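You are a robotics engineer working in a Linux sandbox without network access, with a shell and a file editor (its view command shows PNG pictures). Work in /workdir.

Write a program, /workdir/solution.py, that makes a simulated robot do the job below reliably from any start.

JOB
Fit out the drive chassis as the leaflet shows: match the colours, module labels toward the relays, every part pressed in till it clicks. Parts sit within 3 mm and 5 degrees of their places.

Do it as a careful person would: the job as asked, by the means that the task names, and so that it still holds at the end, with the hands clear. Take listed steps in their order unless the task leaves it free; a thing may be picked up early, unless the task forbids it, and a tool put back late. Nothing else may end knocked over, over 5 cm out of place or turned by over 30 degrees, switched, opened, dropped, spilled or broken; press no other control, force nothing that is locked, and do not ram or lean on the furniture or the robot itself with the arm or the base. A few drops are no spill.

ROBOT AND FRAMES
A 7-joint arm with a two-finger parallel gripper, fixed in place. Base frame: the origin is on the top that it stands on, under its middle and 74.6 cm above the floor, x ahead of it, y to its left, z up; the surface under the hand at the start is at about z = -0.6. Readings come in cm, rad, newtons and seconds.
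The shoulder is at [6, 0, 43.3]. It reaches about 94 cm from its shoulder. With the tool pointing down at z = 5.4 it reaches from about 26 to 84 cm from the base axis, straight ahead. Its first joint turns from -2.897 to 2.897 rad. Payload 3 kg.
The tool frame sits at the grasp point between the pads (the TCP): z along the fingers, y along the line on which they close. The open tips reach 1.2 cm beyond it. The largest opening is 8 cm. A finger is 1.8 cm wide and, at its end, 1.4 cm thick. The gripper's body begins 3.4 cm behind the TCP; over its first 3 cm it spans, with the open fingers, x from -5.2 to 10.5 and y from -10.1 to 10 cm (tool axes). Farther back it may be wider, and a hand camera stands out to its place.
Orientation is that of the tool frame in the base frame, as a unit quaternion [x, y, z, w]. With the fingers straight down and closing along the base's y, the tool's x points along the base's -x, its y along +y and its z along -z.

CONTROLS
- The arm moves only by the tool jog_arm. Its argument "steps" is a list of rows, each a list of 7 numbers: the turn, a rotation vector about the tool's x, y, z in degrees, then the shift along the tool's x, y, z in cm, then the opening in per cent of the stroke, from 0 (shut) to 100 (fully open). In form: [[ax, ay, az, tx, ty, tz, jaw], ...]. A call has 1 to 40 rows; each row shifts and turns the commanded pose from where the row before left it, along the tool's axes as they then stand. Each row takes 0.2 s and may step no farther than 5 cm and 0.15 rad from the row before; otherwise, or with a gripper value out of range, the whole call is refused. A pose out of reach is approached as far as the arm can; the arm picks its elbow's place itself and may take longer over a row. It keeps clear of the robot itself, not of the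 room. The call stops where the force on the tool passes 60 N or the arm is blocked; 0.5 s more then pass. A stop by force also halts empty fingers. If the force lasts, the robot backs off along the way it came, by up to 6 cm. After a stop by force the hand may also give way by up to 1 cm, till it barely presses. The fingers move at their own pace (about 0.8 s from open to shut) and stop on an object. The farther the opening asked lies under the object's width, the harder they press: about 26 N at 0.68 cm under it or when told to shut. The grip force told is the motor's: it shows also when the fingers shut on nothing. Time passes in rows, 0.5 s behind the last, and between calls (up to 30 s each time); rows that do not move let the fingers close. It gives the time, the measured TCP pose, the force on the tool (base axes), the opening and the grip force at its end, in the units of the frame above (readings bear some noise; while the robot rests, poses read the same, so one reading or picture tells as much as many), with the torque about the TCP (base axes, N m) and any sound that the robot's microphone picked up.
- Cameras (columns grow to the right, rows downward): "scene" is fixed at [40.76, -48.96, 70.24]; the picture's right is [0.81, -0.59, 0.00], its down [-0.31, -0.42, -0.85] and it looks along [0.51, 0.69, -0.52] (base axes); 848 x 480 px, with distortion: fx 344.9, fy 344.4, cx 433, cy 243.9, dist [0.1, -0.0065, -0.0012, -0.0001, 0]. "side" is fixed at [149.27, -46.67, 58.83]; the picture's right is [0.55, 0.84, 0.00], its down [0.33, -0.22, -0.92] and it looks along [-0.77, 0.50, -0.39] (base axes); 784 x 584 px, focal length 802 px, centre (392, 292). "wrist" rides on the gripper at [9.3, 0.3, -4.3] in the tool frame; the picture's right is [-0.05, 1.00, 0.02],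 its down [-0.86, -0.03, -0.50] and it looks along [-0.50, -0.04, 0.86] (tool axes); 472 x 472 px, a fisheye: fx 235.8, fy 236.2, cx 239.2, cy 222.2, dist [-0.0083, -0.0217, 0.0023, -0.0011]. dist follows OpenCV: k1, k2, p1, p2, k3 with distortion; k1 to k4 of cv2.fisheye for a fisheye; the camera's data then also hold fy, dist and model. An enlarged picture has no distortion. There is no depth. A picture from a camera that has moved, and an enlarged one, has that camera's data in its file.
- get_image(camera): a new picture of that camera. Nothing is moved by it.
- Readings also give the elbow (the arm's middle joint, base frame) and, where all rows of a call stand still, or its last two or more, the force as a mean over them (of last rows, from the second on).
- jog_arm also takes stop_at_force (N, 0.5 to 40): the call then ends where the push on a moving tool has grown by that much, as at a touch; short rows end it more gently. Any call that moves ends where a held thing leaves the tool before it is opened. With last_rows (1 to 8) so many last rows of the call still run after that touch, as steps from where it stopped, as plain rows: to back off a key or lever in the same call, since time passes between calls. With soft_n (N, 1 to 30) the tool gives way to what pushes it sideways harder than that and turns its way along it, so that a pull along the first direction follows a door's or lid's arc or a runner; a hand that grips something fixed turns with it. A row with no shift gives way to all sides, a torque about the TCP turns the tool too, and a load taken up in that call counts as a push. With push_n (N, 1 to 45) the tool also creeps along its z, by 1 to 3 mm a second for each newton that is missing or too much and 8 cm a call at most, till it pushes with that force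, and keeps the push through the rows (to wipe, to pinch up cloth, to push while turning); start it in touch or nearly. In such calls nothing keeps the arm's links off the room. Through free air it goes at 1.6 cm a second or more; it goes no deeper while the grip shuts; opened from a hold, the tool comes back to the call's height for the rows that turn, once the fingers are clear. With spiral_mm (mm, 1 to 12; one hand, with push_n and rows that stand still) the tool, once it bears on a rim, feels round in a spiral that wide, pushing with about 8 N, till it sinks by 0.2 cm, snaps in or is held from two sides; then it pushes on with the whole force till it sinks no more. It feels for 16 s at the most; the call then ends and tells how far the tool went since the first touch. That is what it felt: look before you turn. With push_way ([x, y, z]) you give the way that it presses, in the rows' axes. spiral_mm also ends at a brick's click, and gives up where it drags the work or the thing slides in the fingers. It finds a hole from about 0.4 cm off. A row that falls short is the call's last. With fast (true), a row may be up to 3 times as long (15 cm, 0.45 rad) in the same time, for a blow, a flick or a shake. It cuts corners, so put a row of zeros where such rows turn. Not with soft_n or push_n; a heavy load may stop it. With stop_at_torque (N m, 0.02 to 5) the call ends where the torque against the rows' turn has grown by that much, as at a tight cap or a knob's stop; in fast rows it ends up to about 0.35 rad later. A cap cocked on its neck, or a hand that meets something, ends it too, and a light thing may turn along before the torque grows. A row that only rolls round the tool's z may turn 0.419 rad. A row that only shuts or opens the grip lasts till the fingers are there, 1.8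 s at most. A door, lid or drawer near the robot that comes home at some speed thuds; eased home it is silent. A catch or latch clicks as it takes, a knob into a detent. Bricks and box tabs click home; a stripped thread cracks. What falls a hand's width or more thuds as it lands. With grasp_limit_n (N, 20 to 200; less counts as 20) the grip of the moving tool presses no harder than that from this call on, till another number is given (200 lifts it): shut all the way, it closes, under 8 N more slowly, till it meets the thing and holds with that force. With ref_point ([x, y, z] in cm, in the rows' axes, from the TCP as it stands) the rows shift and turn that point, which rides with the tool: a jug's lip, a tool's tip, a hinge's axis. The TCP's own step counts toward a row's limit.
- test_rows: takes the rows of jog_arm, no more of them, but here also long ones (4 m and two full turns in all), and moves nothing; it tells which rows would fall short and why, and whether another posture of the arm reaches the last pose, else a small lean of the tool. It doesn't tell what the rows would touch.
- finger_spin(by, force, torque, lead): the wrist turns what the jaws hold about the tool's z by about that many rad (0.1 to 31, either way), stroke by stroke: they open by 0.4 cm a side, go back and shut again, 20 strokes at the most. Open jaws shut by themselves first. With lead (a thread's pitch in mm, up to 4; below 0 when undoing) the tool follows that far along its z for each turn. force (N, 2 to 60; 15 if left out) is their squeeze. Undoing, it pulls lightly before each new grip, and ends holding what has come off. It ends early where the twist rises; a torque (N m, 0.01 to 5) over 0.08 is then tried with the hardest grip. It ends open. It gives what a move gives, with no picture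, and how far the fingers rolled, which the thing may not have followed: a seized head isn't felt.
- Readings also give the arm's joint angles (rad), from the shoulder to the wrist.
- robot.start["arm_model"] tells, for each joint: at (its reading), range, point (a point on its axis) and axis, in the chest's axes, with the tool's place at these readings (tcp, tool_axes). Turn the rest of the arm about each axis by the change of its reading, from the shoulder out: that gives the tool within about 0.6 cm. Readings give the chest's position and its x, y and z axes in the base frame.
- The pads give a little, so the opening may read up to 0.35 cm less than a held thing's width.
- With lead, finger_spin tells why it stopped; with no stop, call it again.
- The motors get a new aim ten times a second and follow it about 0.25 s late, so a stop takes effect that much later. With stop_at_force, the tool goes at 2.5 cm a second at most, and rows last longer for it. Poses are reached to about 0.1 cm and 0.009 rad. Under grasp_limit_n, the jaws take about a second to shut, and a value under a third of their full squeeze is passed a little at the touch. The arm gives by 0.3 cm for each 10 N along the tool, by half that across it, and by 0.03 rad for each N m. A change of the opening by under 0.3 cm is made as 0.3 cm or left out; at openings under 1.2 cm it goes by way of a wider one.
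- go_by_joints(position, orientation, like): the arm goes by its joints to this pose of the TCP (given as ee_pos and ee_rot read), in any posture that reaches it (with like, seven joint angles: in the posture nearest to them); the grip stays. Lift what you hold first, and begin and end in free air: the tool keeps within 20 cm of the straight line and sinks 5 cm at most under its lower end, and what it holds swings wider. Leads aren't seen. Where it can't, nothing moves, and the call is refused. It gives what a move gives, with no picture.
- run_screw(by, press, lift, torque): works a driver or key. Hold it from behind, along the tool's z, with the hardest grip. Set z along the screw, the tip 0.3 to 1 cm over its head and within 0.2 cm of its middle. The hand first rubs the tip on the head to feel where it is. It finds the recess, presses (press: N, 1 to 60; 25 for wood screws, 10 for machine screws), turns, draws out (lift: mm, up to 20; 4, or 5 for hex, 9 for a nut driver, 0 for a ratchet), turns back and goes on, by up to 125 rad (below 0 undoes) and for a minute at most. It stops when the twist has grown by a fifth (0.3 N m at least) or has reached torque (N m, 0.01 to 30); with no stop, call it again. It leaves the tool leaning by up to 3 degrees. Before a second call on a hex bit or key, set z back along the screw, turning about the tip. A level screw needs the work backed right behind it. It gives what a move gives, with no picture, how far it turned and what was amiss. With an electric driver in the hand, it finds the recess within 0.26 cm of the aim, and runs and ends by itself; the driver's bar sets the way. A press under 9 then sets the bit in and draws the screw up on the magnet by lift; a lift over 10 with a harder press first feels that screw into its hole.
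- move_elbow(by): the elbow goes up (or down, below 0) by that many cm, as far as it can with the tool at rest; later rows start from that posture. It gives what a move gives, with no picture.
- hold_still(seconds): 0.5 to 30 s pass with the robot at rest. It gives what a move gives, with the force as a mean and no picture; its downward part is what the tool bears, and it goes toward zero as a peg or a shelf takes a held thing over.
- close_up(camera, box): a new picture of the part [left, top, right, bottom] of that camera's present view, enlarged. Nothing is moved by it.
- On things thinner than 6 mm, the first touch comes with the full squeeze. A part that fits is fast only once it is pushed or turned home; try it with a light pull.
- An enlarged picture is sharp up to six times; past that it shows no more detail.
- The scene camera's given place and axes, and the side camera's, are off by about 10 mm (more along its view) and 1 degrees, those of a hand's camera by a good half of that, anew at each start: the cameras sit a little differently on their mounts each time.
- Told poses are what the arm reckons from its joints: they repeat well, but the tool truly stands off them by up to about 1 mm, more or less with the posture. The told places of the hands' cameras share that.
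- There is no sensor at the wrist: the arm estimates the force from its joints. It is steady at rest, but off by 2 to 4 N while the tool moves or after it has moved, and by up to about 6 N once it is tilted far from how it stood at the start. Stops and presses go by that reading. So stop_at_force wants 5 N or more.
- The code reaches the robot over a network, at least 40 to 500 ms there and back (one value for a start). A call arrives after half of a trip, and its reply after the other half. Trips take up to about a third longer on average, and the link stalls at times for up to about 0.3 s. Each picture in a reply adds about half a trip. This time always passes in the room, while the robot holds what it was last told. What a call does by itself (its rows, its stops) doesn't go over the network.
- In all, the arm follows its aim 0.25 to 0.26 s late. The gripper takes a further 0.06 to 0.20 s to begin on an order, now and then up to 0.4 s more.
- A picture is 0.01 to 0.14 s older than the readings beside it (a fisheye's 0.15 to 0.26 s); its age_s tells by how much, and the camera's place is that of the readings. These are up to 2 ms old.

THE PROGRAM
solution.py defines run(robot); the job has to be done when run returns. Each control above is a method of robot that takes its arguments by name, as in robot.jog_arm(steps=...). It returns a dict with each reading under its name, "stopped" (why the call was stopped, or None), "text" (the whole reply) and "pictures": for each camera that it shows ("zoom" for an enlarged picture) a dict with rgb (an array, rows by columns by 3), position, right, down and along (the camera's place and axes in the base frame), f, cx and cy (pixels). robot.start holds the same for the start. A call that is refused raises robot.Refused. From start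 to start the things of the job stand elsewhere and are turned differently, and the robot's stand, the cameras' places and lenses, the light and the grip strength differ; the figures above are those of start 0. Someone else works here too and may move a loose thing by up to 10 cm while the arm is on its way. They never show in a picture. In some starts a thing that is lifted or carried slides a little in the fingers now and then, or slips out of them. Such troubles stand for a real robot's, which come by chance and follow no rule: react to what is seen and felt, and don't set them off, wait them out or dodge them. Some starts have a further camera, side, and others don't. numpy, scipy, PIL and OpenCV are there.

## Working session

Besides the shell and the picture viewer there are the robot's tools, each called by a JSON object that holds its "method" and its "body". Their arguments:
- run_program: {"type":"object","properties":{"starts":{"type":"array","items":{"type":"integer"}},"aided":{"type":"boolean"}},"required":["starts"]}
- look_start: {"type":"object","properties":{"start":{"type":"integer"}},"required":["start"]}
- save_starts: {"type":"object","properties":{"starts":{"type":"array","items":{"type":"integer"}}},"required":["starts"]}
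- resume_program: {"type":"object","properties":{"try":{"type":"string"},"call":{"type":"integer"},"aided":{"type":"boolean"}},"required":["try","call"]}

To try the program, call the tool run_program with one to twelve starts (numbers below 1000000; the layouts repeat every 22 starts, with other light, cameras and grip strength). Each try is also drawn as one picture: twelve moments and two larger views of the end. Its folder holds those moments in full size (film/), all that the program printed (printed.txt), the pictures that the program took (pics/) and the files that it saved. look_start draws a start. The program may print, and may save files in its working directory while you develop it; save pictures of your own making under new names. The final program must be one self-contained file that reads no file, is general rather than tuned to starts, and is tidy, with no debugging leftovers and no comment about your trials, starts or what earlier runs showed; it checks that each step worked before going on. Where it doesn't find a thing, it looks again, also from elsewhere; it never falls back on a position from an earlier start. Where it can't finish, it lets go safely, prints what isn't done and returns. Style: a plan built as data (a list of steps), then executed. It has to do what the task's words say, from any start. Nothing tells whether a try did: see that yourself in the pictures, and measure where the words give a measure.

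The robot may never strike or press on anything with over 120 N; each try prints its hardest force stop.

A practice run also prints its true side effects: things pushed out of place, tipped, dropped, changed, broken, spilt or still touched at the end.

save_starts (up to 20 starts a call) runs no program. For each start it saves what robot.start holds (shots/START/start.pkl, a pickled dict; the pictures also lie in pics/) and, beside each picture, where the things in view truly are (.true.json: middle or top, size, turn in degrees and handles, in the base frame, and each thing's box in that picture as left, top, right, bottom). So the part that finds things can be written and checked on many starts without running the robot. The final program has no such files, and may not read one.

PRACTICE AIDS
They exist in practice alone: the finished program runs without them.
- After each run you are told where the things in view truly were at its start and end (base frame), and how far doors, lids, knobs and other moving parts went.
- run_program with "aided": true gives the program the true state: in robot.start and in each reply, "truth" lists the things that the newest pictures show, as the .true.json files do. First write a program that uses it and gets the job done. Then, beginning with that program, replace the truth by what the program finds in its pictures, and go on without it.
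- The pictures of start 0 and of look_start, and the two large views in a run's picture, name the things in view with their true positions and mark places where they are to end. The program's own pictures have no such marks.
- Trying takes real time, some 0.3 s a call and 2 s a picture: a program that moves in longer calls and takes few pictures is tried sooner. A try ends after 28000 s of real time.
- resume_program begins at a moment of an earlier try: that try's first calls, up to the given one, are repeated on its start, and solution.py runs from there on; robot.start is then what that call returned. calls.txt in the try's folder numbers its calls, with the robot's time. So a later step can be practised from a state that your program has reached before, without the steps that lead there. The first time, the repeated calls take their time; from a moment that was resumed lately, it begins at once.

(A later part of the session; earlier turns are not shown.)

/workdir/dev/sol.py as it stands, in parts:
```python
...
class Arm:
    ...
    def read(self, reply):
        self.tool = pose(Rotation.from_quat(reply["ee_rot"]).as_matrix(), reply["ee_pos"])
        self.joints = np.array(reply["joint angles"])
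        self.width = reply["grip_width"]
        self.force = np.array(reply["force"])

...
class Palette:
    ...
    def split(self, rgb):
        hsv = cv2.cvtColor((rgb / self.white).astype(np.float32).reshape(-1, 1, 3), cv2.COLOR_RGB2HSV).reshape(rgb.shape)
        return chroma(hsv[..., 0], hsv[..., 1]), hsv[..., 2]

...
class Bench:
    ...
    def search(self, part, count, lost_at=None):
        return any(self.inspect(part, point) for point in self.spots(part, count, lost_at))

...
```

{"method": "run_program", "body": {"starts": [164,165,166,167,168,169,170,171,172,173,174,175], "aided": false}}

```text
start 164: the program ran to its end; ended at 1733 s after 1105 calls; force stops 0; side effects: none; picture: runs/020_start164/film.png
truly, at the start (base frame, cm): drive chassis middle [56.8, 9.5, 2.1], turned 95.0 degrees; white power module middle [47.3, -32.0, 1.1], turned 97.0 degrees; orange drive module middle [69.0, -10.7, 1.1], turned -82.0 degrees; yellow drive module middle [59.3, -19.6, 4.0], turned 94.0 degrees; teal drive module middle [36.4, -22.3, 1.1], turned -13.0 degrees; white terminal plug middle [67.5, 33.7, 0.6], turned 78.0 degrees; orange terminal plug middle [59.4, 46.6, 0.6], turned 47.0 degrees; yellow terminal plug middle [51.8, 46.3, 0.6], turned -87.0 degrees; teal terminal plug middle [66.2, 37.6, 0.6], turned 72.0 degrees; plug-in relay middle [51.8, 28.0, 3.1], turned -86.0 degrees; plug-in relay middle [51.0, 39.9, 3.1], turned -86.0 degrees; plug-in relay middle [36.1, 44.7, 0.9], turned 36.0 degrees; red flat fuse middle [42.8, 48.5, 0.3], turned -17.0 degrees; blue flat fuse middle [42.3, 37.6, 2.9], turned 94.0 degrees; clock battery middle [44.5, 40.6, 3.5], turned -7.0 degrees; chassis plug board middle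 [49.9, 33.8, 0.8], turned 94.0 degrees
truly, at the end (base frame, cm): drive chassis middle [56.8, 9.5, 2.1], turned 95.0 degrees; white power module middle [54.0, 0.9, 4.6], turned 95.0 degrees; orange drive module middle [53.5, 6.4, 4.6], turned 95.0 degrees; yellow drive module middle [53.0, 12.0, 4.6], turned 95.0 degrees; teal drive module middle [52.4, 17.5, 4.6], turned 95.0 degrees; white terminal plug middle [52.7, 0.7, 8.3], turned -84.0 degrees; orange terminal plug middle [52.1, 6.3, 8.3], turned -85.0 degrees; yellow terminal plug middle [51.7, 11.9, 8.3], turned -85.0 degrees; teal terminal plug middle [51.2, 17.4, 8.3], turned -85.0 degrees; plug-in relay middle [62.4, 1.0, 3.6], turned -84.0 degrees; plug-in relay middle [61.6, 9.4, 3.6], turned 95.0 degrees; plug-in relay middle [62.0, 5.2, 3.6], turned 95.0 degrees; red flat fuse middle [61.3, 13.1, 3.1], turned 95.0 degrees; blue flat fuse middle [61.0, 16.1, 3.1], turned 95.0 degrees; clock battery middle [60.7, 19.5, 3.1], turned -139.0 degrees; chassis module board middle [52.8, -15.8, 0.8], turned 94.0 degrees
1105 1848 ++++++++++++++ 1054:lie where it did

start 165: the program ran to its end; ended at 2025 s after 1314 calls; force stops 0; side effects: none; picture: runs/020_start165/film.png
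truly, at the start (base frame, cm): drive chassis middle [46.9, 36.7, 1.5], turned 111.0 degrees; white power module middle [58.6, 3.0, 3.3], turned 133.0 degrees; orange drive module middle [67.2, 26.2, 2.2], turned 17.0 degrees; yellow drive module middle [67.3, 11.2, 3.3], turned 133.0 degrees; teal drive module middle [50.6, -5.0, 0.5], turned 73.0 degrees; white terminal plug middle [35.0, 70.8, 0.0], turned -128.0 degrees; orange terminal plug middle [46.4, 61.3, 0.0], turned -88.0 degrees; yellow terminal plug middle [36.3, 48.0, 0.0], turned -71.0 degrees; teal terminal plug middle [42.9, 65.6, 0.0], turned 103.0 degrees; plug-in relay middle [19.3, 65.2, 0.3], turned -155.0 degrees; plug-in relay middle [25.3, 61.8, 2.4], turned -54.0 degrees; plug-in relay middle [12.2, 60.0, 0.3], turned 32.0 degrees; red flat fuse middle [13.3, 48.7, -0.3], turned 109.0 degrees; blue flat fuse middle [22.8, 39.5, -0.3], turned 138.0 degrees; clock battery middle [17.0, 59.7, 2.8], turned -107.0 degrees; chassis module board middle [60.1, 10.0, 0.2], turned 133.0 degrees
truly, at the end (base frame, cm): drive chassis middle [46.9, 36.7, 1.5], turned 111.0 degrees; white power module middle [46.6, 27.9, 3.9], turned 111.0 degrees; orange drive module middle [44.6, 32.9, 3.9], turned 111.0 degrees; yellow drive module middle [42.7, 38.0, 3.9], turned 111.0 degrees; teal drive module middle [40.8, 43.0, 3.9], turned 111.0 degrees; white terminal plug middle [45.4, 27.4, 7.4], turned 111.0 degrees; orange terminal plug middle [43.5, 32.5, 7.4], turned -69.0 degrees; yellow terminal plug middle [41.6, 37.5, 7.4], turned -69.0 degrees; teal terminal plug middle [39.6, 42.6, 7.4], turned -70.0 degrees; plug-in relay middle [51.6, 37.8, 3.0], turned -69.0 degrees; plug-in relay middle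 [54.3, 30.2, 2.9], turned 111.0 degrees; plug-in relay middle [52.9, 34.0, 3.0], turned 111.0 degrees; red flat fuse middle [50.2, 41.2, 2.5], turned 111.0 degrees; blue flat fuse middle [49.1, 43.9, 2.4], turned 110.0 degrees; clock battery middle [48.0, 47.0, 2.4], turned -115.0 degrees
1314 2127 ++++++++++++++

start 166: the program ran to its end; ended at 1895 s after 1331 calls; force stops 1, the hardest at 74 N; side effects: none; picture: runs/020_start166/film.png
truly, at the start (base frame, cm): drive chassis middle [40.7, 43.4, 1.9], turned 124.0 degrees; white power module middle [51.0, 13.2, 3.7], turned 116.0 degrees; orange drive module middle [61.4, 39.2, 0.9], turned 86.0 degrees; yellow drive module middle [61.8, 18.4, 3.7], turned 116.0 degrees; teal drive module middle [37.5, 17.9, 2.3], turned -143.0 degrees; white terminal plug middle [40.3, 71.6, 0.4], turned -165.0 degrees; orange terminal plug middle [27.9, 79.6, 0.4], turned 165.0 degrees; yellow terminal plug middle [23.1, 62.9, 2.1], turned -64.0 degrees; teal terminal plug middle [38.6, 60.3, 0.4], turned 103.0 degrees; plug-in relay middle [30.9, 53.8, 0.7], turned -127.0 degrees; plug-in relay middle [17.3, 72.9, 0.7], turned 19.0 degrees; plug-in relay middle [18.2, 47.0, 0.7], turned -36.0 degrees; red flat fuse middle [14.2, 62.4, 2.2], turned -64.0 degrees; blue flat fuse middle [-1.1, 51.1, 0.1], turned 2.0 degrees; clock battery middle [11.5, 64.4, 3.2], turned -160.0 degrees; drive chassis leaflet middle [17.6, 26.8, 12.9], turned 128.0 degrees
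truly, at the end (base frame, cm): drive chassis middle [40.7, 43.4, 1.9], turned 124.0 degrees; white power module middle [42.4, 34.7, 4.3], turned 124.0 degrees; orange drive module middle [39.3, 39.2, 4.3], turned 124.0 degrees; yellow drive module middle [36.3, 43.7, 4.3], turned 124.0 degrees; teal drive module middle [33.2, 48.2, 4.3], turned 124.0 degrees; white terminal plug middle [41.3, 34.0, 7.9], turned 124.0 degrees; orange terminal plug middle [38.3, 38.6, 7.8], turned 124.0 degrees; yellow terminal plug middle [35.2, 43.0, 7.8], turned 124.0 degrees; teal terminal plug middle [32.2, 47.5, 7.8], turned -56.0 degrees; plug-in relay middle [44.8, 45.6, 3.4], turned 124.0 degrees; plug-in relay middle [47.1, 42.2, 3.3], turned -56.0 degrees; plug-in relay middle [49.4, 38.8, 3.4], turned 125.0 degrees; red flat fuse middle [42.8, 48.6, 2.9], turned -55.0 degrees; blue flat fuse middle [41.2, 51.0, 2.9], turned 124.0 degrees; clock battery middle [39.3, 53.8, 2.9], turned -157.0 degrees
1331 2142 ++++++++++++++ 210:lie where it did 580:lie where it did

start 167: the program ran to its end; ended at 2121 s after 1599 calls; force stops 0; side effects: none; picture: runs/020_start167/film.png
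truly, at the start (base frame, cm): drive chassis middle [55.2, 4.1, 1.5], turned 114.0 degrees; white power module middle [48.0, -29.7, 3.4], turned 108.0 degrees; orange drive module middle [65.3, -10.2, 2.3], turned 87.0 degrees; yellow drive module middle [66.7, -35.2, 0.5], turned 110.0 degrees; teal drive module middle [32.9, -24.3, 0.5], turned -177.0 degrees; white terminal plug middle [66.1, 23.8, 0.0], turned 157.0 degrees; orange terminal plug middle [62.3, 41.7, 0.0], turned 69.0 degrees; yellow terminal plug middle [53.0, 29.9, 1.7], turned -88.0 degrees; teal terminal plug middle [60.4, 23.9, 1.7], turned -90.0 degrees; plug-in relay middle [52.9, 24.0, 2.5], turned -90.0 degrees; plug-in relay middle [51.4, 41.5, 0.3], turned 179.0 degrees; plug-in relay middle [40.6, 41.5, 0.3], turned -178.0 degrees; red flat fuse middle [36.3, 33.9, -0.3], turned 3.0 degrees; blue flat fuse middle [44.6, 28.9, 1.8], turned -90.0 degrees; clock battery middle [44.9, 39.1, 2.8], turned 51.0 degrees; chassis plug board middle [51.5, 29.9, 0.2], turned 90.0 degrees
truly, at the end (base frame, cm): drive chassis middle [55.2, 4.1, 1.5], turned 114.0 degrees; white power module middle [55.4, -4.9, 3.9], turned 115.0 degrees; orange drive module middle [53.1, 0.1, 3.9], turned 115.0 degrees; yellow drive module middle [50.8, 5.2, 3.9], turned 115.0 degrees; teal drive module middle [48.5, 10.2, 3.9], turned 115.0 degrees; white terminal plug middle [54.2, -5.4, 7.6], turned -65.0 degrees; orange terminal plug middle [51.9, -0.4, 7.6], turned 115.0 degrees; yellow terminal plug middle [49.6, 4.6, 7.6], turned 114.0 degrees; teal terminal plug middle [47.3, 9.7, 7.6], turned 115.0 degrees; plug-in relay middle [63.2, -2.0, 3.0], turned -65.0 degrees; plug-in relay middle [59.8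, 5.5, 3.0], turned 115.0 degrees; plug-in relay middle [61.4, 1.7, 3.0], turned 115.0 degrees; red flat fuse middle [58.2, 9.0, 2.5], turned 114.0 degrees; blue flat fuse middle [57.0, 11.7, 2.5], turned 115.0 degrees; clock battery middle [55.6, 14.7, 2.4], turned 76.0 degrees; chassis plug board middle [51.5, 29.8, 0.2], turned 90.0 degrees
h_up(Z, range(0, 360, step)), self.shape.scale * np.array(place))
           ~~~~~~~~~^~~~~~~~~~~~~~~~~~~~~~~~~~~~~~~~~~~~~~~~~~~~~~~~~~~~~~~~~~~~~~~~~~~~~~~~~~~
ValueError: matmul: Input operand 0 does not have enough dimensions (has 0, gufunc core with signature (n?,k),(k,m?)->(n?,m?) requires 1)

1599 2243 -+++++++++++++ 399s 402:it slipped out 435s 438:it slipped out 554s 557:it slipped out 585s 588:it slipped out 739s 793s 1025s 1523:n't where it was

start 168: the program ran to its end; ended at 1824 s after 1146 calls; force stops 1, the hardest at 60 N; side effects: none; picture: runs/020_start168/film.png
truly, at the start (base frame, cm): drive chassis middle [57.8, 26.9, 2.1], turned 29.0 degrees; white power module middle [41.3, -9.1, 1.1], turned 32.0 degrees; orange drive module middle [71.8, 6.3, 1.1], turned -96.0 degrees; yellow drive module middle [63.1, -4.1, 3.9], turned 102.0 degrees; teal drive module middle [49.7, 1.3, 3.9], turned 102.0 degrees; white terminal plug middle [62.3, 57.6, 0.7], turned 173.0 degrees; orange terminal plug middle [57.4, 61.8, 0.7], turned 5.0 degrees; yellow terminal plug middle [46.7, 51.6, 2.3], turned -76.0 degrees; teal terminal plug middle [59.0, 53.4, 0.7], turned -8.0 degrees; plug-in relay middle [46.8, 38.3, 0.9], turned -86.0 degrees; plug-in relay middle [45.3, 57.2, 3.1], turned -76.0 degrees; plug-in relay middle [31.4, 46.7, 0.9], turned 112.0 degrees; red flat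 fuse middle [40.9, 64.5, 0.4], turned -26.0 degrees; blue flat fuse middle [39.0, 48.7, 2.4], turned -76.0 degrees; clock battery middle [37.5, 57.7, 3.4], turned -40.0 degrees; drive chassis leaflet middle [25.2, 19.0, 13.2], turned 105.0 degrees
truly, at the end (base frame, cm): drive chassis middle [57.8, 26.9, 2.1], turned 29.0 degrees; white power module middle [49.0, 26.0, 4.5], turned 29.0 degrees; orange drive module middle [53.7, 28.6, 4.5], turned 29.0 degrees; yellow drive module middle [58.4, 31.2, 4.5], turned 29.0 degrees; teal drive module middle [63.1, 33.9, 4.5], turned 29.0 degrees; white terminal plug middle [48.4, 27.1, 8.0], turned 29.0 degrees; orange terminal plug middle [53.1, 29.7, 8.1], turned 28.0 degrees; yellow terminal plug middle [57.8, 32.3, 8.0], turned -151.0 degrees; teal terminal plug middle [62.5, 35.0, 8.1], turned 29.0 degrees; plug-in relay middle [56.0, 20.6, 3.6], turned 29.0 degrees; plug-in relay middle [59.5, 22.6, 3.6], turned -151.0 degrees; plug-in relay middle [52.4, 18.6, 3.6], turned 29.0 degrees; red flat fuse middle [62.7, 24.3, 3.1], turned -151.0 degrees; blue flat fuse middle [65.2, 25.7, 3.1], turned -151.0 degrees; clock battery middle [68.1, 27.3, 3.1], turned 109.0 degrees; chassis module board middle [56.4, -1.4, 0.9], turned 102.0 degrees
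1146 1944 ++++++++++++++

start 169: the program ran to its end; ended at 1858 s after 1322 calls; force stops 0; side effects: none; picture: runs/020_start169/film.png
truly, at the start (base frame, cm): drive chassis middle [55.2, 15.0, 2.3], turned -163.0 degrees; white power module middle [47.6, -23.0, 3.7], turned 180.0 degrees; orange drive module middle [73.2, -4.0, 1.9], turned -22.0 degrees; yellow drive module middle [64.5, 4.8, 1.3], turned -68.0 degrees; teal drive module middle [38.8, -11.1, 2.3], turned -173.0 degrees; white terminal plug middle [64.9, 31.4, 0.8], turned 180.0 degrees; orange terminal plug middle [67.6, 34.3, 0.8], turned -105.0 degrees; yellow terminal plug middle [50.3, 37.9, 2.5], turned -83.0 degrees; teal terminal plug middle [63.1, 41.6, 0.8], turned -173.0 degrees; plug-in relay middle [51.1, 31.9, 3.3], turned -78.0 degrees; plug-in relay middle [49.5, 43.8, 3.3], turned -83.0 degrees; plug-in relay middle [35.2, 27.2, 1.1], turned 116.0 degrees; red flat fuse middle [38.5, 53.0, 0.5], turned 40.0 degrees; blue flat fuse middle [27.8, 39.1, 0.5], turned 168.0 degrees; clock battery middle [39.2, 44.8, 3.7], turned -140.0 degrees; drive chassis leaflet middle [25.5, 5.3, 13.3], turned 97.0 degrees
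truly, at the end (base frame, cm): drive chassis middle [55.2, 15.0, 2.3], turned -163.0 degrees; white power module middle [64.3, 14.0, 4.8], turned -163.0 degrees; orange drive module middle [58.9, 12.3, 4.8], turned -163.0 degrees; yellow drive module middle [53.6, 10.7, 4.8], turned -163.0 degrees; teal drive module middle [48.2, 9.1, 4.8], turned -163.0 degrees; white terminal plug middle [64.7, 12.8, 8.4], turned -163.0 degrees; orange terminal plug middle [59.3, 11.1, 8.4], turned -163.0 degrees; yellow terminal plug middle [54.0, 9.5, 8.4], turned -162.0 degrees; teal terminal plug middle [48.6, 7.8, 8.4], turned -162.0 degrees; plug-in relay middle [62.4, 22.2, 3.8], turned -163.0 degrees; plug-in relay middle [58.4, 21.0, 3.8], turned -163.0 degrees; plug-in relay middle [54.4, 19.8, 3.8], turned -163.0 degrees; red flat fuse middle [50.8, 18.7, 3.3], turned -163.0 degrees; blue flat fuse middle [47.9, 17.8, 3.3], turned -163.0 degrees; clock battery middle [44.6, 16.8, 3.3], turned 28.0 degrees; chassis module board middle [56.4, -11.5, 1.0], turned 88.0 degrees
1322 1986 ++++++++++++++ 202s 349:lie where it did 783s

start 170: the program ran to its end; ended at 1763 s after 1205 calls; force stops 1, the hardest at 60 N; side effects: none; picture: runs/020_start170/film.png
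truly, at the start (base frame, cm): drive chassis middle [43.5, 38.7, 1.3], turned -133.0 degrees; white power module middle [50.0, 16.9, 3.2], turned 133.0 degrees; orange drive module middle [71.3, 12.6, 0.4], turned -27.0 degrees; yellow drive module middle [67.2, 34.4, 0.4], turned 125.0 degrees; teal drive module middle [55.5, 10.9, 3.2], turned 133.0 degrees; white terminal plug middle [31.9, 71.1, -0.1], turned -134.0 degrees; orange terminal plug middle [41.8, 63.3, -0.1], turned -104.0 degrees; yellow terminal plug middle [26.2, 56.9, 1.6], turned -50.0 degrees; teal terminal plug middle [43.4, 59.0, -0.1], turned 123.0 degrees; plug-in relay middle [30.0, 52.5, 2.3], turned -55.0 degrees; plug-in relay middle [22.4, 61.3, 2.3], turned -50.0 degrees; plug-in relay middle [9.6, 57.8, 0.2], turned -141.0 degrees; red flat fuse middle [15.9, 44.5, -0.4], turned 134.0 degrees; blue flat fuse middle [27.5, 43.2, -0.4], turned 40.0 degrees; clock battery middle [17.7, 56.0, 2.7], turned 102.0 degrees; drive chassis leaflet middle [21.1, 19.1, 12.4], turned 130.0 degrees
truly, at the end (base frame, cm): drive chassis middle [43.5, 38.7, 1.3], turned -133.0 degrees; white power module middle [51.6, 42.3, 3.8], turned -133.0 degrees; orange drive module middle [48.0, 38.3, 3.8], turned -133.0 degrees; yellow drive module middle [44.3, 34.3, 3.8], turned -133.0 degrees; teal drive module middle [40.6, 30.3, 3.8], turned -133.0 degrees; white terminal plug middle [52.5, 41.5, 7.3], turned -133.0 degrees; orange terminal plug middle [48.9, 37.5, 7.3], turned -133.0 degrees; yellow terminal plug middle [45.2, 33.5, 7.3], turned -133.0 degrees; teal terminal plug middle [41.5, 29.5, 7.3], turned -133.0 degrees; plug-in relay middle [40.5, 42.3, 2.8], turned 47.0 degrees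; plug-in relay middle [43.3, 45.3, 2.8], turned 47.0 degrees; plug-in relay middle [46.0, 48.3, 2.8], turned -132.0 degrees; red flat fuse middle [38.0, 39.6, 2.3], turned -133.0 degrees; blue flat fuse middle [36.0, 37.4, 2.3], turned -133.0 degrees; clock battery middle [33.8, 35.0, 2.3], turned -92.0 degrees
1205 1862 ++++++++++++++ 945: can't get there

start 171: the program ran to its end; ended at 2399 s after 1340 calls; force stops 0; side effects: none; picture: runs/020_start171/film.png
truly, at the start (base frame, cm): drive chassis middle [38.8, 39.8, 2.0], turned -57.0 degrees; white power module middle [56.4, 7.3, 1.0], turned 158.0 degrees; orange drive module middle [60.7, 32.8, 1.9], turned -114.0 degrees; yellow drive module middle [70.2, 18.7, 1.0], turned -177.0 degrees; teal drive module middle [42.4, 6.3, 1.0], turned -145.0 degrees; white terminal plug middle [35.6, 62.6, 0.6], turned 107.0 degrees; orange terminal plug middle [32.7, 66.3, 0.6], turned 48.0 degrees; yellow terminal plug middle [13.6, 68.6, 0.6], turned -72.0 degrees; teal terminal plug middle [31.2, 73.1, 0.6], turned -45.0 degrees; plug-in relay middle [24.0, 55.7, 2.9], turned -51.0 degrees; plug-in relay middle [16.9, 64.3, 2.9], turned 125.0 degrees; plug-in relay middle [17.9, 50.7, 2.9], turned -51.0 degrees; red flat fuse middle [24.0, 47.7, 0.3], turned -28.0 degrees; blue flat fuse middle [19.5, 44.3, 0.3], turned -48.0 degrees; clock battery middle [8.7, 59.5, 3.2], turned 170.0 degrees; chassis module board middle [51.5, 19.3, 0.8], turned 132.0 degrees
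truly, at the end (base frame, cm): drive chassis middle [38.8, 39.8, 2.0], turned -57.0 degrees; white power module middle [37.4, 48.2, 4.3], turned -57.0 degrees; orange drive module middle [40.2, 43.8, 4.3], turned -57.0 degrees; yellow drive module middle [43.1, 39.5, 4.3], turned -57.0 degrees; teal drive module middle [45.9, 35.1, 4.3], turned -57.0 degrees; white terminal plug middle [38.4, 48.9, 7.7], turned -58.0 degrees; orange terminal plug middle [41.3, 44.5, 7.7], turned 122.0 degrees; yellow terminal plug middle [44.1, 40.1, 7.7], turned -58.0 degrees; teal terminal plug middle [46.8, 35.7, 7.7], turned -58.0 degrees; plug-in relay middle [30.5, 44.5, 3.4], turned -57.0 degrees; plug-in relay middle [32.7, 41.2, 3.4], turned 123.0 degrees; plug-in relay middle [34.8, 37.9, 3.4], turned -57.0 degrees; red flat fuse middle [36.7, 35.0, 2.9], turned -58.0 degrees; blue flat fuse middle [38.2, 32.6, 2.9], turned -57.0 degrees; clock battery middle [39.9, 29.9, 2.9], turned 25.0 degrees
1340 2303 ++++++++++++++ 317: can't get there 327: can't get there 337: can't get there 542s 1119s

start 172: the program ran to its end; ended at 1601 s after 1141 calls; force stops 0; side effects: none; picture: runs/020_start172/film.png
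truly, at the start (base frame, cm): drive chassis middle [45.7, 37.4, 1.8], turned -138.0 degrees; white power module middle [40.8, 9.6, 0.8], turned 15.0 degrees; orange drive module middle [56.9, 24.7, 0.8], turned -51.0 degrees; yellow drive module middle [66.2, 9.8, 3.7], turned 120.0 degrees; teal drive module middle [46.3, 19.3, 0.8], turned 102.0 degrees; white terminal plug middle [40.5, 64.7, 0.3], turned -23.0 degrees; orange terminal plug middle [45.0, 56.7, 0.3], turned -13.0 degrees; yellow terminal plug middle [23.8, 59.4, 2.0], turned 135.0 degrees; teal terminal plug middle [31.5, 72.5, 0.3], turned -137.0 degrees; plug-in relay middle [28.3, 55.5, 2.8], turned -41.0 degrees; plug-in relay middle [19.4, 63.4, 2.8], turned -41.0 degrees; plug-in relay middle [22.8, 49.2, 2.8], turned -41.0 degrees; red flat fuse middle [11.3, 67.5, 0.0], turned 118.0 degrees; blue flat fuse middle [28.4, 44.4, 0.0], turned 35.0 degrees; clock battery middle [11.7, 58.6, 3.2], turned -13.0 degrees; drive chassis leaflet middle [19.2, 17.4, 12.8], turned 123.0 degrees
truly, at the end (base frame, cm): drive chassis middle [45.7, 37.4, 1.8], turned -138.0 degrees; white power module middle [54.3, 40.3, 4.3], turned -138.0 degrees; orange drive module middle [50.2, 36.5, 4.3], turned -138.0 degrees; yellow drive module middle [46.0, 32.9, 4.3], turned -138.0 degrees; teal drive module middle [41.9, 29.1, 4.3], turned -138.0 degrees; white terminal plug middle [55.2, 39.3, 7.9], turned 41.0 degrees; orange terminal plug middle [51.0, 35.6, 7.9], turned -138.0 degrees; yellow terminal plug middle [46.8, 31.9, 7.9], turned 42.0 degrees; teal terminal plug middle [42.7, 28.1, 7.9], turned -138.0 degrees; plug-in relay middle [49.1, 46.9, 3.3], turned -138.0 degrees; plug-in relay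 middle [42.9, 41.3, 3.3], turned 41.0 degrees; plug-in relay middle [46.0, 44.1, 3.3], turned -139.0 degrees; red flat fuse middle [40.2, 38.8, 2.8], turned 42.0 degrees; blue flat fuse middle [37.9, 36.8, 2.8], turned 42.0 degrees; clock battery middle [35.4, 34.5, 2.8], turned 118.0 degrees
1141 1731 ++++++++++++++ 421:lie where it did 470:it has moved

start 173: the program ran to its end; ended at 3168 s after 2298 calls; force stops 0; side effects: kit rack relay on the floor; picture: runs/020_start173/film.png
truly, at the start (base frame, cm): drive chassis middle [52.5, 30.8, 1.9], turned -127.0 degrees; white power module middle [80.5, 42.9, 3.2], turned -118.0 degrees; orange drive module middle [70.8, 44.2, 3.8], turned -120.0 degrees; yellow drive module middle [48.2, 53.7, 1.0], turned -29.0 degrees; teal drive module middle [60.4, 50.1, 3.8], turned -120.0 degrees; white terminal plug middle [24.0, 15.1, 0.5], turned -35.0 degrees; orange terminal plug middle [33.8, 25.0, 0.5], turned -154.0 degrees; yellow terminal plug middle [35.9, 10.5, 2.2], turned -110.0 degrees; teal terminal plug middle [30.3, 28.2, 0.5], turned 173.0 degrees; plug-in relay middle [45.3, 19.3, 0.8], turned -29.0 degrees; plug-in relay middle [33.6, 5.1, 2.9], turned 67.0 degrees; plug-in relay middle [47.2, -4.6, 0.8], turned 51.0 degrees; red flat fuse middle [43.2, -6.9, 0.2], turned 73.0 degrees; blue flat fuse middle [38.1, -5.1, 0.2], turned -113.0 degrees; clock battery middle [41.2, 2.9, 3.3], turned -19.0 degrees; chassis plug board middle [37.2, 9.9, 0.7], turned -113.0 degrees
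truly, at the end (base frame, cm): drive chassis middle [52.5, 30.8, 1.9], turned -127.0 degrees; white power module middle [60.1, 35.2, 4.4], turned -127.0 degrees; orange drive module middle [56.9, 30.8, 4.4], turned -127.0 degrees; yellow drive module middle [53.6, 26.5, 4.4], turned -127.0 degrees; teal drive module middle [50.3, 22.2, 4.4], turned -127.0 degrees; white terminal plug middle [61.2, 34.4, 7.9], turned -127.0 degrees; orange terminal plug middle [57.9, 30.0, 7.9], turned -127.0 degrees; yellow terminal plug middle [54.7, 25.7, 7.9], turned -128.0 degrees; teal terminal plug middle [51.4, 21.4, 7.9], turned -128.0 degrees; plug-in relay middle [-19.3, 49.8, -73.0], turned 161.0 degrees; plug-in relay middle [54.0, 40.5, 3.4], turned 53.0 degrees; plug-in relay middle [51.6, 37.3, 3.4], turned 53.0 degrees; red flat fuse middle [46.9, 31.1, 2.9], turned -127.0 degrees; blue flat fuse middle [45.1, 28.8, 2.9], turned -127.0 degrees; clock battery middle [43.1, 26.2, 2.9], turned -176.0 degrees; drive chassis leaflet middle [70.0, 10.1, 13.0], turned -127.0 degrees
truly, parts that move: returns mailer right lid wing turns from 90 (shut) to 0 (open) degrees: 0 at the start, 0 to 0 on the way, 0 at the end
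2298 2963 ++++++++++-+++ 549R 755s 1090s 1172:r in the fingers 1176:owhere to put it 1183s 1351:it wasn't found 1518:it wasn't found 1949:it wasn't found 2124:it wasn't found 2294:it wasn't found

start 174: the program ran to its end; ended at 1669 s after 1214 calls; force stops 0; side effects: none; picture: runs/020_start174/film.png
truly, at the start (base frame, cm): drive chassis middle [56.5, 19.7, 1.8], turned 105.0 degrees; white power module middle [53.9, -9.6, 3.6], turned 102.0 degrees; orange drive module middle [63.8, 1.3, 3.6], turned 104.0 degrees; yellow drive module middle [73.8, 3.8, 0.8], turned 22.0 degrees; teal drive module middle [49.5, -20.8, 0.8], turned 95.0 degrees; white terminal plug middle [62.4, 56.1, 0.3], turned -166.0 degrees; orange terminal plug middle [66.0, 52.5, 0.3], turned 76.0 degrees; yellow terminal plug middle [51.5, 44.3, 2.0], turned 101.0 degrees; teal terminal plug middle [64.5, 47.3, 0.3], turned 175.0 degrees; plug-in relay middle [52.5, 38.5, 2.8], turned -80.0 degrees; plug-in relay middle [50.5, 50.1, 2.8], turned -80.0 degrees; plug-in relay middle [35.7, 37.2, 0.6], turned -47.0 degrees; red flat fuse middle [34.1, 50.7, 0.0], turned 26.0 degrees; blue flat fuse middle [42.3, 55.3, 0.0], turned -28.0 degrees; clock battery middle [43.3, 49.0, 3.1], turned -34.0 degrees; drive chassis leaflet middle [26.3, 15.4, 12.8], turned 100.0 degrees
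truly, at the end (base frame, cm): drive chassis middle [56.5, 19.7, 1.8], turned 105.0 degrees; white power module middle [55.2, 10.8, 4.2], turned 105.0 degrees; orange drive module middle [53.8, 16.2, 4.2], turned 105.0 degrees; yellow drive module middle [52.4, 21.5, 4.2], turned 105.0 degrees; teal drive module middle [51.0, 26.8, 4.2], turned 105.0 degrees; white terminal plug middle [54.0, 10.5, 7.8], turned -75.0 degrees; orange terminal plug middle [52.6, 15.8, 7.8], turned 105.0 degrees; yellow terminal plug middle [51.1, 21.1, 7.8], turned 105.0 degrees; teal terminal plug middle [49.7, 26.5, 7.8], turned -75.0 degrees; plug-in relay middle [61.2, 20.3, 3.3], turned 105.0 degrees; plug-in relay middle [62.3, 16.4, 3.3], turned -76.0 degrees; plug-in relay middle [63.3, 12.4, 3.3], turned 105.0 degrees; red flat fuse middle [60.3, 24.0, 2.8], turned 105.0 degrees; blue flat fuse middle [59.5, 26.8, 2.8], turned 105.0 degrees; clock battery middle [58.7, 30.0, 2.8], turned -168.0 degrees
1214 1878 ++++++++++++++ 319s 322:it slipped out 477s 480:it slipped out

start 175: the program ran to its end; ended at 1867 s after 1388 calls; force stops 1, the hardest at 77 N; side effects: none; picture: runs/020_start175/film.png
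truly, at the start (base frame, cm): drive chassis middle [57.3, 27.0, 1.9], turned 0.0 degrees; white power module middle [47.8, -6.8, 3.7], turned 102.0 degrees; orange drive module middle [55.5, 10.9, 1.6], turned 97.0 degrees; yellow drive module middle [70.5, 4.6, 1.0], turned 110.0 degrees; teal drive module middle [46.2, 0.8, 3.7], turned 102.0 degrees; white terminal plug middle [61.8, 61.9, 0.5], turned -21.0 degrees; orange terminal plug middle [57.9, 39.7, 0.5], turned -88.0 degrees; yellow terminal plug middle [54.1, 50.4, 2.1], turned -90.0 degrees; teal terminal plug middle [66.8, 50.7, 0.5], turned -168.0 degrees; plug-in relay middle [54.1, 44.8, 2.8], turned -90.0 degrees; plug-in relay middle [54.0, 56.0, 2.8], turned -90.0 degrees; plug-in relay middle [46.2, 44.8, 2.8], turned -90.0 degrees; red flat fuse middle [38.9, 41.0, 0.2], turned 91.0 degrees; blue flat fuse middle [38.3, 44.4, 0.2], turned -97.0 degrees; clock battery middle [47.2, 57.0, 3.2], turned 109.0 degrees; drive chassis leaflet middle [25.7, 24.8, 13.0], turned 90.0 degrees
truly, at the end (base frame, cm): drive chassis middle [57.1, 27.0, 1.9], turned 0.0 degrees; white power module middle [49.3, 30.3, 4.2], turned 0.0 degrees; orange drive module middle [54.5, 30.3, 4.2], turned 0.0 degrees; yellow drive module middle [59.7, 30.3, 4.2], turned 0.0 degrees; teal drive module middle [64.9, 30.3, 4.2], turned 0.0 degrees; white terminal plug middle [77.8, 52.3, 1.2], turned 20.0 degrees; orange terminal plug middle [54.5, 31.5, 7.6], turned -180.0 degrees; yellow terminal plug middle [59.7, 31.6, 7.6], turned -180.0 degrees; teal terminal plug middle [64.9, 31.5, 7.6], turned -180.0 degrees; plug-in relay middle [48.8, 22.5, 3.3], turned 0.0 degrees; plug-in relay middle [52.7, 22.5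, 3.3], turned 0.0 degrees; plug-in relay middle [56.6, 22.5, 3.3], turned -180.0 degrees; red flat fuse middle [60.1, 22.5, 2.8], turned 0.0 degrees; blue flat fuse middle [62.9, 22.5, 2.8], turned 0.0 degrees; clock battery middle [66.0, 22.5, 2.8], turned 32.0 degrees
1388 1980 ++++-+++++++++ 518s 578:o way to take it 589:o way to take it 600:o way to take it 611:o way to take it 622:o way to take it 633:o way to take it 644:o way to take it 655:o way to take it 1216s 1287:o way to take it 1297:o way to take it 1308:o way to take it 1319:o way to take it 1330:o way to take it 1341:o way
```

```bash
cd /workdir/dev; W=150 ./lg 020_start173 1145 1186; echo; W=150 ./lg 020_start175 505 520;  W=150 ./lg 020_start175 521 592 " \. "
```

```text
[1145] . hol 0 [19.83 40.6 15.45] F [-1. -2. 2.] w 0.0 39 
[1147] . go_ 0 [25.91 38.19 15.21] F [ 2. -0. 1.] w 0.0 39 
[1148] . hol 0 [25.9 38.19 15.2 ] F [ 2. -0. 1.] w 0.0 39 
[1149] INSPECT relay K3 [22.5 35. 2.7] 0.88 [22.19 35.4 1.01] up[-0. 1. -0.03]
[1149] PLAN relay K3 x+46/-45 o1.6 w2.13>stand:9 tcp[0. 0.87 2.17] to[31.5 50.5 1.74] 1701
[1150] . jog 1 [25.9 38.19 15.2 ] F [ 2. -0. 1.] w 3.69 0 
[1151] . go_ 0 [24.44 31.52 14.73] F [0. 1. 2.] w 3.69 0 
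[1152] . go_ 0 [23.1 33.35 17.19] F [ 2. -1. 0.] w 3.69 0 
[1153] . go_ 0 [23.13 33.37 11.32] F [0. 0. 2.] w 3.69 0 
[1154] . hol 0 [23.1 33.37 11.35] F [0. 0. 2.] w 3.69 0 
[1155] sight 0.95 d[0.02 0.02 0.03] r[0. 0. 0.7]
[1156] . jog 14 12 [23.07 33.46 4.35] F [1. 1. 2.] w 3.69 0 
[1157] sight 0.96 d[-0. -0.01 -0.03] r[0. 0. 0.1]
[1158] . jog 2 [23.06 33.42 4.04] F [2. 0. 2.] w 3.69 0 
[1159] . jog 10 8 [23.07 33.43 1.66] F [ 1. -1. 3.] w 3.69 0 
[1160] . jog 1 [23.09 33.44 1.69] F [ 2. -1. 1.] w 1.98 21 
[1161] . jog 6 [23.05 33.42 3.65] F [ 0. -0. 1.] w 1.98 26 
[1162] . jog 7 [23.09 33.33 11.69] F [2. 1. 0.] w 1.98 26 
[1163] . go_ 0 [23.03 33.27 15.91] F [2. 1. 1.] w 1.98 27 
[1164] . go_ 0 [23.65 40.75 15.89] F [-0. 2. 2.] w 1.98 26 
[1165] . go_ 0 [23.2 46.26 15.87] F [ 2. -0. 2.] w 1.98 26 
[1166] . go_ 0 [23.26 47.84 15.14] F [0. 0. 2.] w 1.98 26 
[1167] . go_ 0 [22.58 50.43 15.84] F [ 1. -1. 2.] w 1.98 26 
[1168] . go_ 0 [20.6 60.35 15.84] F [ 0. -1. 3.] w 1.98 26 
[1169] . go_ 0 [31.86 51.18 15.94] F [-1. 1. 1.] w 1.98 26 
[1170] . go_ 0 [31.86 51.18 13.84] F [-1. 1. -0.] w 1.98 26 
[1171] . hol 0 [31.86 51.17 13.86] F [-1. 0. -0.] w 1.98 26 
[1172] measure 0.88 d[-0.89 -0.02 0.47] r[ 0.3 4.2 -0.2] [30.99 49.71 12.01] up[-0.01 0.08 1. ]
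[1172] SETBACK it has slid too far in the fingers
relay K3: it has slid too far in the fingers
[1173] . hol 0 [31.86 51.17 13.85] F [-2. 0. -0.] w 1.98 26 
[1174] . jog 6 [31.82 51.16 15.89] F [-1. -2. 1.] w 1.98 26 
[1175] . jog 3 [31.87 51.13 18.94] F [ 0. -0. 1.] w 1.98 26 
[1176] measure 0.89 d[0.01 0.02 0.05] r[ 0.1 -0.1 -0. ] [31. 49.64 17.05] up[-0.01 0.08 1. ]
[1176] PLAN relay K3 NONE 1743
[1176] SETBACK there is nowhere to put it
relay K3: there is nowhere to put it
[1177] . hol 0 [31.85 51.15 18.93] F [ 0. -0. 1.] w 1.98 26 
[1178] . jog 6 [31.89 51.12 20.97] F [-1. 0. 0.] w 1.98 26 
[1179] . jog 3 [31.88 51.09 23.97] F [-2. -0. -1.] w 1.98 26 
[1180] . go_ 0 [22.67 55.91 23.33] F [-0. -0. 1.] w 1.98 26 
[1181] . go_ 0 [22.39 49.54 25.01] F [0. 0. 2.] w 1.98 26 
[1182] . go_ 0 [22.6 45.39 25.18] F [-2. 0. -0.] w 1.98 26 
[1183] . go_ 0 [23.75 41.85 25.37] F [-0. 0. 2.] w 1.06 0 heard: thud stopped: the held thing left the tool
[1183] SETBACK the held thing left the tool; the commanded pose is now the measured one
[1184] . jog 40 7 [23.47 41.82 1.72] F [ 1. -0. 2.] w 0.0 14 heard: thud, thud, thud
[1185] . jog 1 [23.46 41.81 1.72] F [ 1. -0. 2.] w 3.69 0 
[1185] let go at [23.28 41.79 -0.83] up[0.03 0.77 0.64] in holder [ 9.74 -26.03 -4.35] click True
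relay K3: the held thing left the tool; the commanded pose is now the measured one
[1186] . hol 0 [23.46 41.81 1.72] F [ 1. -0. 2.] w 3.69 0 

[505] . go_ 0 [63.85 48.47 12.07] F [ 2. -0. 1.] w 3.1 0 
[506] . go_ 0 [61.79 61.77 13.78] F [ 1. -0. -1.] w 3.1 0 
[507] . go_ 0 [61.8 61.8 11.86] F [1. 0. 0.] w 3.1 0 
[508] . hol 0 [61.79 61.78 11.83] F [1. 0. 0.] w 3.1 0 
[509] sight 0.95 d[ 0.03 0.04 -0. ] r[0. 0. 0.4]
[510] . jog 17 12 [61.74 61.71 3.41] F [1. 0. 0.] w 3.1 0 
[511] sight 0.92 d[-0.01 0. -0.01] r[0. 0. 0.2]
[512] . jog 2 [61.73 61.82 3.14] F [3. 1. 0.] w 3.1 0 
[513] . jog 6 8 [61.79 61.73 1.85] F [ 1. -0. 0.] w 3.1 0 
[514] . jog 1 [61.79 61.73 1.85] F [ 1. -0. 1.] w 2.41 22 
[515] . jog 5 [61.83 61.78 3.84] F [ 0. -0. 1.] w 2.41 18 
[516] . jog 8 [61.78 61.77 12.3 ] F [ 1. 0. -0.] w 2.41 18 
[517] . go_ 0 [61.79 61.78 14.36] F [ 1. -1. -1.] w 2.41 19 
[518] . go_ 0 [70.11 30.99 14.22] F [0. 0. 1.] w 0.59 0 heard: thud stopped: the held thing left the tool
[518] SETBACK the held thing left the tool; the commanded pose is now the measured one
white plug: the held thing left the tool; the commanded pose is now the measured one
[519] . hol 0 [70.13 31.04 14.22] F [1. 0. 1.] w 0.0 27 
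[520] . jog 1 [70.13 31.04 14.22] F [1. 0. 1.] w 0.0 28 
[520] let go at [69.79 31.27 12.97] up[ 0.89 -0.46 -0. ] in holder [21.9 -0.25 5.73] click True
[528] INSPECT white plug [69.79 31.27 0.77] 0.16 None
[578] INSPECT white plug [77.5 52.5 0.87] 0.87 [77.83 52.28 1.27] up[0.01 1. 0. ]
[578] DRAG white plug 16.0 None
[578] PLAN white plug NONE 778
[578] DRAG white plug 16.0 None
[578] DRAG white plug inf None
[578] SETBACK there is no way to take it
white plug: there is no way to take it
[589] INSPECT white plug [77.83 52.28 1.27] 0.87 [77.84 52.3 1.23] up[0.01 1. 0.01]
[589] DRAG white plug 16.0 None
[589] PLAN white plug NONE 876
[589] DRAG white plug 16.0 None
[589] DRAG white plug inf None
[589] SETBACK there is no way to take it
white plug: there is no way to take it
```

```bash
cd /workdir/dev; W=170 ./lg 020_start167 1495 1600 " \. " | grep -v "\^\^\|~~"
```

```text
[1510] push True True peak 45.2 left -0.65
[1511] let go at [55.53 14.98 1.87] up[0.01 0.01 1. ] in holder [ 0.19 -0.14 -0.65] click True
[1523] SETBACK the chassis isn't where it was
battery: the chassis isn't where it was
[1532] INSPECT battery [55.49 14.75 2.52] 0.86 [55.57 14.87 2.53] up[-0.01 -0.07 1. ]
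[1536] sight 0.83 d[-0.02 0.01 0.01] r[-0. -0. 1.4]
[1538] sight 0.84 d[0. 0.02 0.04] r[-0. -0. 2.5]
[1554] push False False peak 49.5 left 0.33
[1566] refit chassis 0.62 d[-0.01 -0.09 -0.04] r[-0. 0. 0.]
[1572] INSPECT battery [55.55 14.9 2.58] 0.88 [55.59 14.74 2.71] up[-0.04 -0.03 1. ]
[1572] CHECK battery True 0.88
[1581] refit chassis 0.65 d[-0.01 -0.01 0.01] r[-0. 0. 0.]
[1590] INSPECT white module [55.35 -5.03 4.08] 0.83 None
[1599] INSPECT white plug [54.18 -5.58 7.7 ] 0.76 [54.1 -5.57 7.71] up[-0.04 -0.01 1. ]
[1599] Traceback (most recent call last):
 File "solution.py", line 2291, in run
 with contextlib.redirect_stdout(H.log): _run(Spy(robot))
 File "solution.py", line 2208, in run
 perform(step, bench, *arguments)
 File "solution.py", line 2186, in perform
 step(*arguments)
 File "solution.py", line 2170, in review
 part.seated = bench.inspect(part, part.T[:3, 3]) and part.at_seat(part.T)
 File "solution.py", line 832, in at_seat
 seats = self.seats()
 File "solution.py", line 828, in seats
 return self.poses_in(self.holder, self.place)
 File "solution.py", line 825, in poses_in
 return holder.T @ pose(with_up(Z, range(0, 360, step)), self.shape.scale * np.array(place))
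ValueError: matmul: Input operand 0 does not have enough dimensions (has 0, gufunc core with signature (n?,k),(k,m?)->(n?,m?) requires 1)
```

```bash
cd /workdir/dev; cat a7.py; for r in /workdir/runs/0{17,18,20}_start*; do python3 - $r <<'E'
import re,sys,numpy as np
L=open(sys.argv[1]+'/log.txt').read().split('\n'); plan=''
for i,l in enumerate(L):
    if ' PLAN ' in l: plan=' '.join(l.split()[2:7])
    m=re.search(r'measure (\S+) d\[(.*?)\] r\[(.*?)\]',l)
    if m:
        d=np.array(m[2].split(),float); r=np.array(m[3].split(),float)
        if np.linalg.norm(d)>0.35 or np.linalg.norm(r)>10:
            nxt=next(k for k in L[i+1:] if 'SETBACK' in k or 'let go' in k)
            print(sys.argv[1][-12:],l.split()[0],plan,m[1],d,r.round(),nxt[:32])
E
done
```

```text
# where lost parts landed, relative to the hand
import sys,re,glob,pickle,numpy as np
from scipy.spatial.transform import Rotation as Ro
np.set_printoptions(precision=1,suppress=True,linewidth=200)
for f in sorted(glob.glob('sets/*.pkl')):
    nm=f[5:-4]
    if nm[:3]<sys.argv[1]: continue
    L=open(f'/workdir/runs/{nm}/log.txt').read().split('\n')
    if not any('left the tool' in l for l in L): continue
    R=pickle.load(open(f,'rb'))[0]
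    for i,l in enumerate(L):
        if 'PLAN' in l: plan=l.split('PLAN ')[1]
        m=re.match(r'\[(\d+)\] +\. (\w+)',l)
        if m and 'left the tool' in l and int(m[1])<len(R):
            n=int(m[1]); kind=[k for k in('module','plug','relay','fuse','battery') if k in plan][0]; col=plan.split()[0] if kind in('module','plug','fuse') else kind
            rep=R[n][1]; pr=[r for _,r in R[:n] if 'ee_pos' in r][-1]
            tr=[(int(re.match(r'\[(\d+)',x)[1]),np.array(eval(re.search(r'\(.*?\)',x)[0]))) for x in L[max(0,i-4):i+14] if 'truth' in x and col in x and (kind in x.replace('plug-in',''))]
            tr=[t for k,t in tr if n<=k<=n+3]
            if not tr: print(nm,n,plan[:30],'?'); continue
            p=np.array(rep['ee_pos']); A=Ro.from_quat(rep['ee_rot']).as_matrix(); d=tr[-1]-p; d0=tr[0]-p
            y=A[:,1]*(1,1,0); y/=np.linalg.norm(y); x=np.cross(y,[0,0,-1]); B=np.array([x,y])
            mv=p-pr['ee_pos']; tilt=np.degrees(np.arctan2(A[:,2]@x,-A[2,2]))
            rot=np.degrees((Ro.from_quat(rep['ee_rot'])*Ro.from_quat(pr['ee_rot']).inv()).magnitude())
            print(nm[1:3]+':'+nm[-3:],n,kind[:3],re.search(r'[xyz][+-]\d+/[+-]\d+',plan)[0],re.search(r'tcp\[.*?\]',plan)[0].replace('  ',' '),m[2],'g%.0f'%pr['finger_force'],'z%.0f'%p[2],'tilt%+.0f'%tilt,'mv',B@mv,'rot%.0f'%rot,'first',B@d0,'end',B@d,'FLOOR' if tr[-1][2]<-9 else '')
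017_start142 [583] orange plug y+0/+0 o1.6 w3.19>lie:13 0.84 [-0.08 -0.01  0.39] [-0. -5.  0.] [589]   let go at [ 58.5  -23.01
017_start145 [1050] relay K3 x+0/+0 o1.6 w2.17>seat:2 0.97 [-0.02 -0.    0.59] [-1. -3.  0.] [1072]   let go at [59.96  5.62 
017_start149 [1435] red fuse y+4/+3 o1.6 w2.79>lie:19 0.97 [-0.13  0.03  0.38] [-0.  2. -0.] [1441]   let go at [60.03 17.51 
017_start150 [412] orange module x+0/+0 o1.6 w2.58>seat:1 0.97 [ 0.36 -0.03  1.53] [ 0.  2. -0.] [430]   let go at [50.19 36.56  
017_start150 [864] yellow plug x-1/+0 o1.6 w1.59>seat:1 0.96 [ 0.01 -0.02  0.38] [-0.  1.  0.] [877]   let go at [46.94 31.87  
017_start152 [461] white plug y+14/+15 o1.0 w3.15>lie:17 0.92 [-0.2  -0.04  0.67] [-0. -9.  0.] [467]   let go at [ 62.97 -10.99
018_start143 [1257] blue fuse y+3/+11 o1.6 w2.90>lie:18 0.86 [ 0.02  0.03 -0.14] [-0. 10.  0.] [1263]   let go at [59.95 -0.51 
018_start143 [1337] blue fuse x-4/+0 o1.6 w1.16>seat:3 0.95 [0.05 0.02 0.37] [-0. -1.  0.] [1361]   let go at [48.98 43.92 
018_start160 [889] relay K1 x+0/+0 o1.6 w2.12>seat:1 0.96 [0.01 0.   0.51] [-0.  0.  0.] [910]   let go at [56.47 27.46  
020_start166 [566] white plug y+52/-37 o1.6 w3.10>stand:8 0.87 [ 0.36 -0.   -0.14] [-0.  5.  0.] [572]   let go at [60.01 20.55  
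020_start173 [1172] relay K3 x+46/-45 o1.6 w2.13>stand:9 0.88 [-0.89 -0.02  0.47] [ 0.  4. -0.] [1172] SETBACK it has slid too f
020_start174 [1057] red fuse y-40/+44 o1.6 w2.94>slot:11 0.97 [-0.22  0.    0.33] [-0. -0.  0.] [1065]   let go at [57.67 51.46 
```

```bash
cd /workdir/dev; cat > a19.py <<'E'
# slips: where the hand was, where the part was found again
import re,sys,glob,numpy as np
np.set_printoptions(precision=0,suppress=True,linewidth=200)
for r in sorted(sum((glob.glob(f'/workdir/runs/{p}_start*') for p in sys.argv[1:]),[])):
    L=open(r+'/log.txt').read().split('\n'); plan=''; prev=None
    T={int(l.split()[0]):float(l.split()[1]) for l in open(r+'/calls.txt') if l[0].isdigit()}
    takes=0; slips=0
    for i,l in enumerate(L):
        if ' PLAN ' in l and 'NONE' not in l: plan=l.split('PLAN ')[1]; takes+=1; t0=None
        m=re.match(r'\[(\d+)\] +\. (\w+) .*?\[(.*?)\]',l)
        if not m: continue
        n=int(m[1]); p=np.array(m[3].split(),float)
        if re.search(r'jog \d+ 8 \[',l): t0=T.get(n+1); path=0
        if prev is not None and plan and t0: path+=np.linalg.norm(p-prev[1])
        if 'left the tool' in l:
            slips+=1; name=re.match(r'(.*?) [xyz][+-]',plan)[1]
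            f=next((re.search(r'\] [\d.]+ \[(.*?)\] up',k) for k in L[i:] if 'INSPECT '+name in k and 'None' not in k),None)
            e=np.array(f[1].split(),float) if f else p*np.nan
            a,b=prev[1][:2],p[:2]; u=np.clip((e[:2]-a)@(b-a)/((b-a)@(b-a)+1e-6),0,1)
            print(r[-12:].replace('_start',':'),n,name.split()[-1][:4],re.search(r'[xyz][+-]\d+/[+-]\d+',plan)[0],m[2],'t%.0f+%.1f'%(T[prev[0]]-t0,T[n]-T[prev[0]]),'z%.0f'%p[2],'len%.0f'%np.linalg.norm(b-a),'off%.0f'%np.linalg.norm(a+u*(b-a)-e[:2]),'r%.0f'%np.hypot(e[0]-6,e[1]))
        prev=n,p
E
python3 a19.py 018 020
```

```text
018:143 208 modu x+0/+0 jog t2+1.4 z10 len0 off1 r53
018:143 344 modu y+45/-45 go_ t4+1.6 z17 len0 off10 r36
018:143 1311 fuse x+0/+0 jog t0+2.1 z5 len0 off0 r68
018:145 464 plug y-31/+60 jog t0+2.2 z3 len0 off1 r65
018:149 258 modu x+0/+0 go_ t4+2.3 z13 len18 off0 r56
018:149 424 modu x+0/+0 go_ t4+1.9 z15 len7 off0 r55
018:149 1235 fuse x+0/+0 go_ t4+2.0 z15 len20 off3 r57
018:149 1287 fuse y-37/+56 go_ t10+2.2 z18 len1 off10 r66
018:149 1422 fuse y+48/-37 jog t12+3.1 z9 len0 off0 r61
018:149 1514 fuse y+2/-4 jog t0+1.6 z3 len0 off0 r47
018:149 1537 fuse y+3/+3 go_ t6+1.8 z13 len19 off1 r54
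018:153 773 plug x+0/+0 go_ t4+2.1 z13 len16 off0 r63
018:153 913 K3 x+0/+0 jog t2+1.3 z10 len0 off2 r62
018:160 235 modu y+44/-45 go_ t8+1.8 z18 len3 off4 r56
018:160 734 K1 x+1/+0 go_ t10+2.9 z13 len12 off8 r51
018:160 1094 fuse y+52/-30 go_ t10+1.5 z13 len0 off13 r76
018:163 453 plug x+0/+0 jog t0+1.7 z6 len0 off0 r58
018:163 876 fuse y+0/+0 go_ t4+0.8 z13 len0 off0 r58
020:167 399 modu y-37/+52 jog t2+0.5 z6 len0 off0 r56
020:167 435 modu y+45/-45 jog t15+1.2 z12 len0 off4 r53
020:167 554 modu y-30/+60 jog t2+1.6 z11 len0 off1 r56
020:167 585 modu y+52/-37 jog t2+1.6 z10 len0 off0 r56
020:167 739 plug y+0/+0 go_ t6+2.1 z13 len15 off1 r59
020:167 793 plug x+0/+0 go_ t4+2.2 z13 len40 off2 r52
020:167 1025 K2 x+0/+0 go_ t4+2.4 z14 len48 off2 r56
020:169 202 modu x+17/+0 go_ t4+2.5 z16 len41 off2 r60
020:169 783 K1 x+1/+0 jog t2+1.6 z12 len0 off8 r50
020:171 542 plug y+0/+0 go_ t5+2.2 z12 len18 off18 r70
020:171 1119 fuse y+55/-30 jog t2+2.5 z12 len0 off0 r57
020:173 755 plug x+0/+0 go_ t4+1.1 z12 len7 off0 r37
020:173 1090 K3 y-30/+60 go_ t12+1.2 z14 len1 off16 r39
020:173 1183 K3 x+46/-45 go_ t38+10.2 z25 len4 offnan rnan
020:174 319 modu y+30/-60 jog t11+3.1 z11 len0 off6 r56
020:174 477 plug y-16/-15 go_ t4+1.8 z13 len38 off3 r67
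020:175 518 plug z+29/+30 go_ t5+3.0 z14 len32 off13 r89
020:175 1216 batt y+6/+7 jog t8+1.3 z11 len0 off0 r64
```

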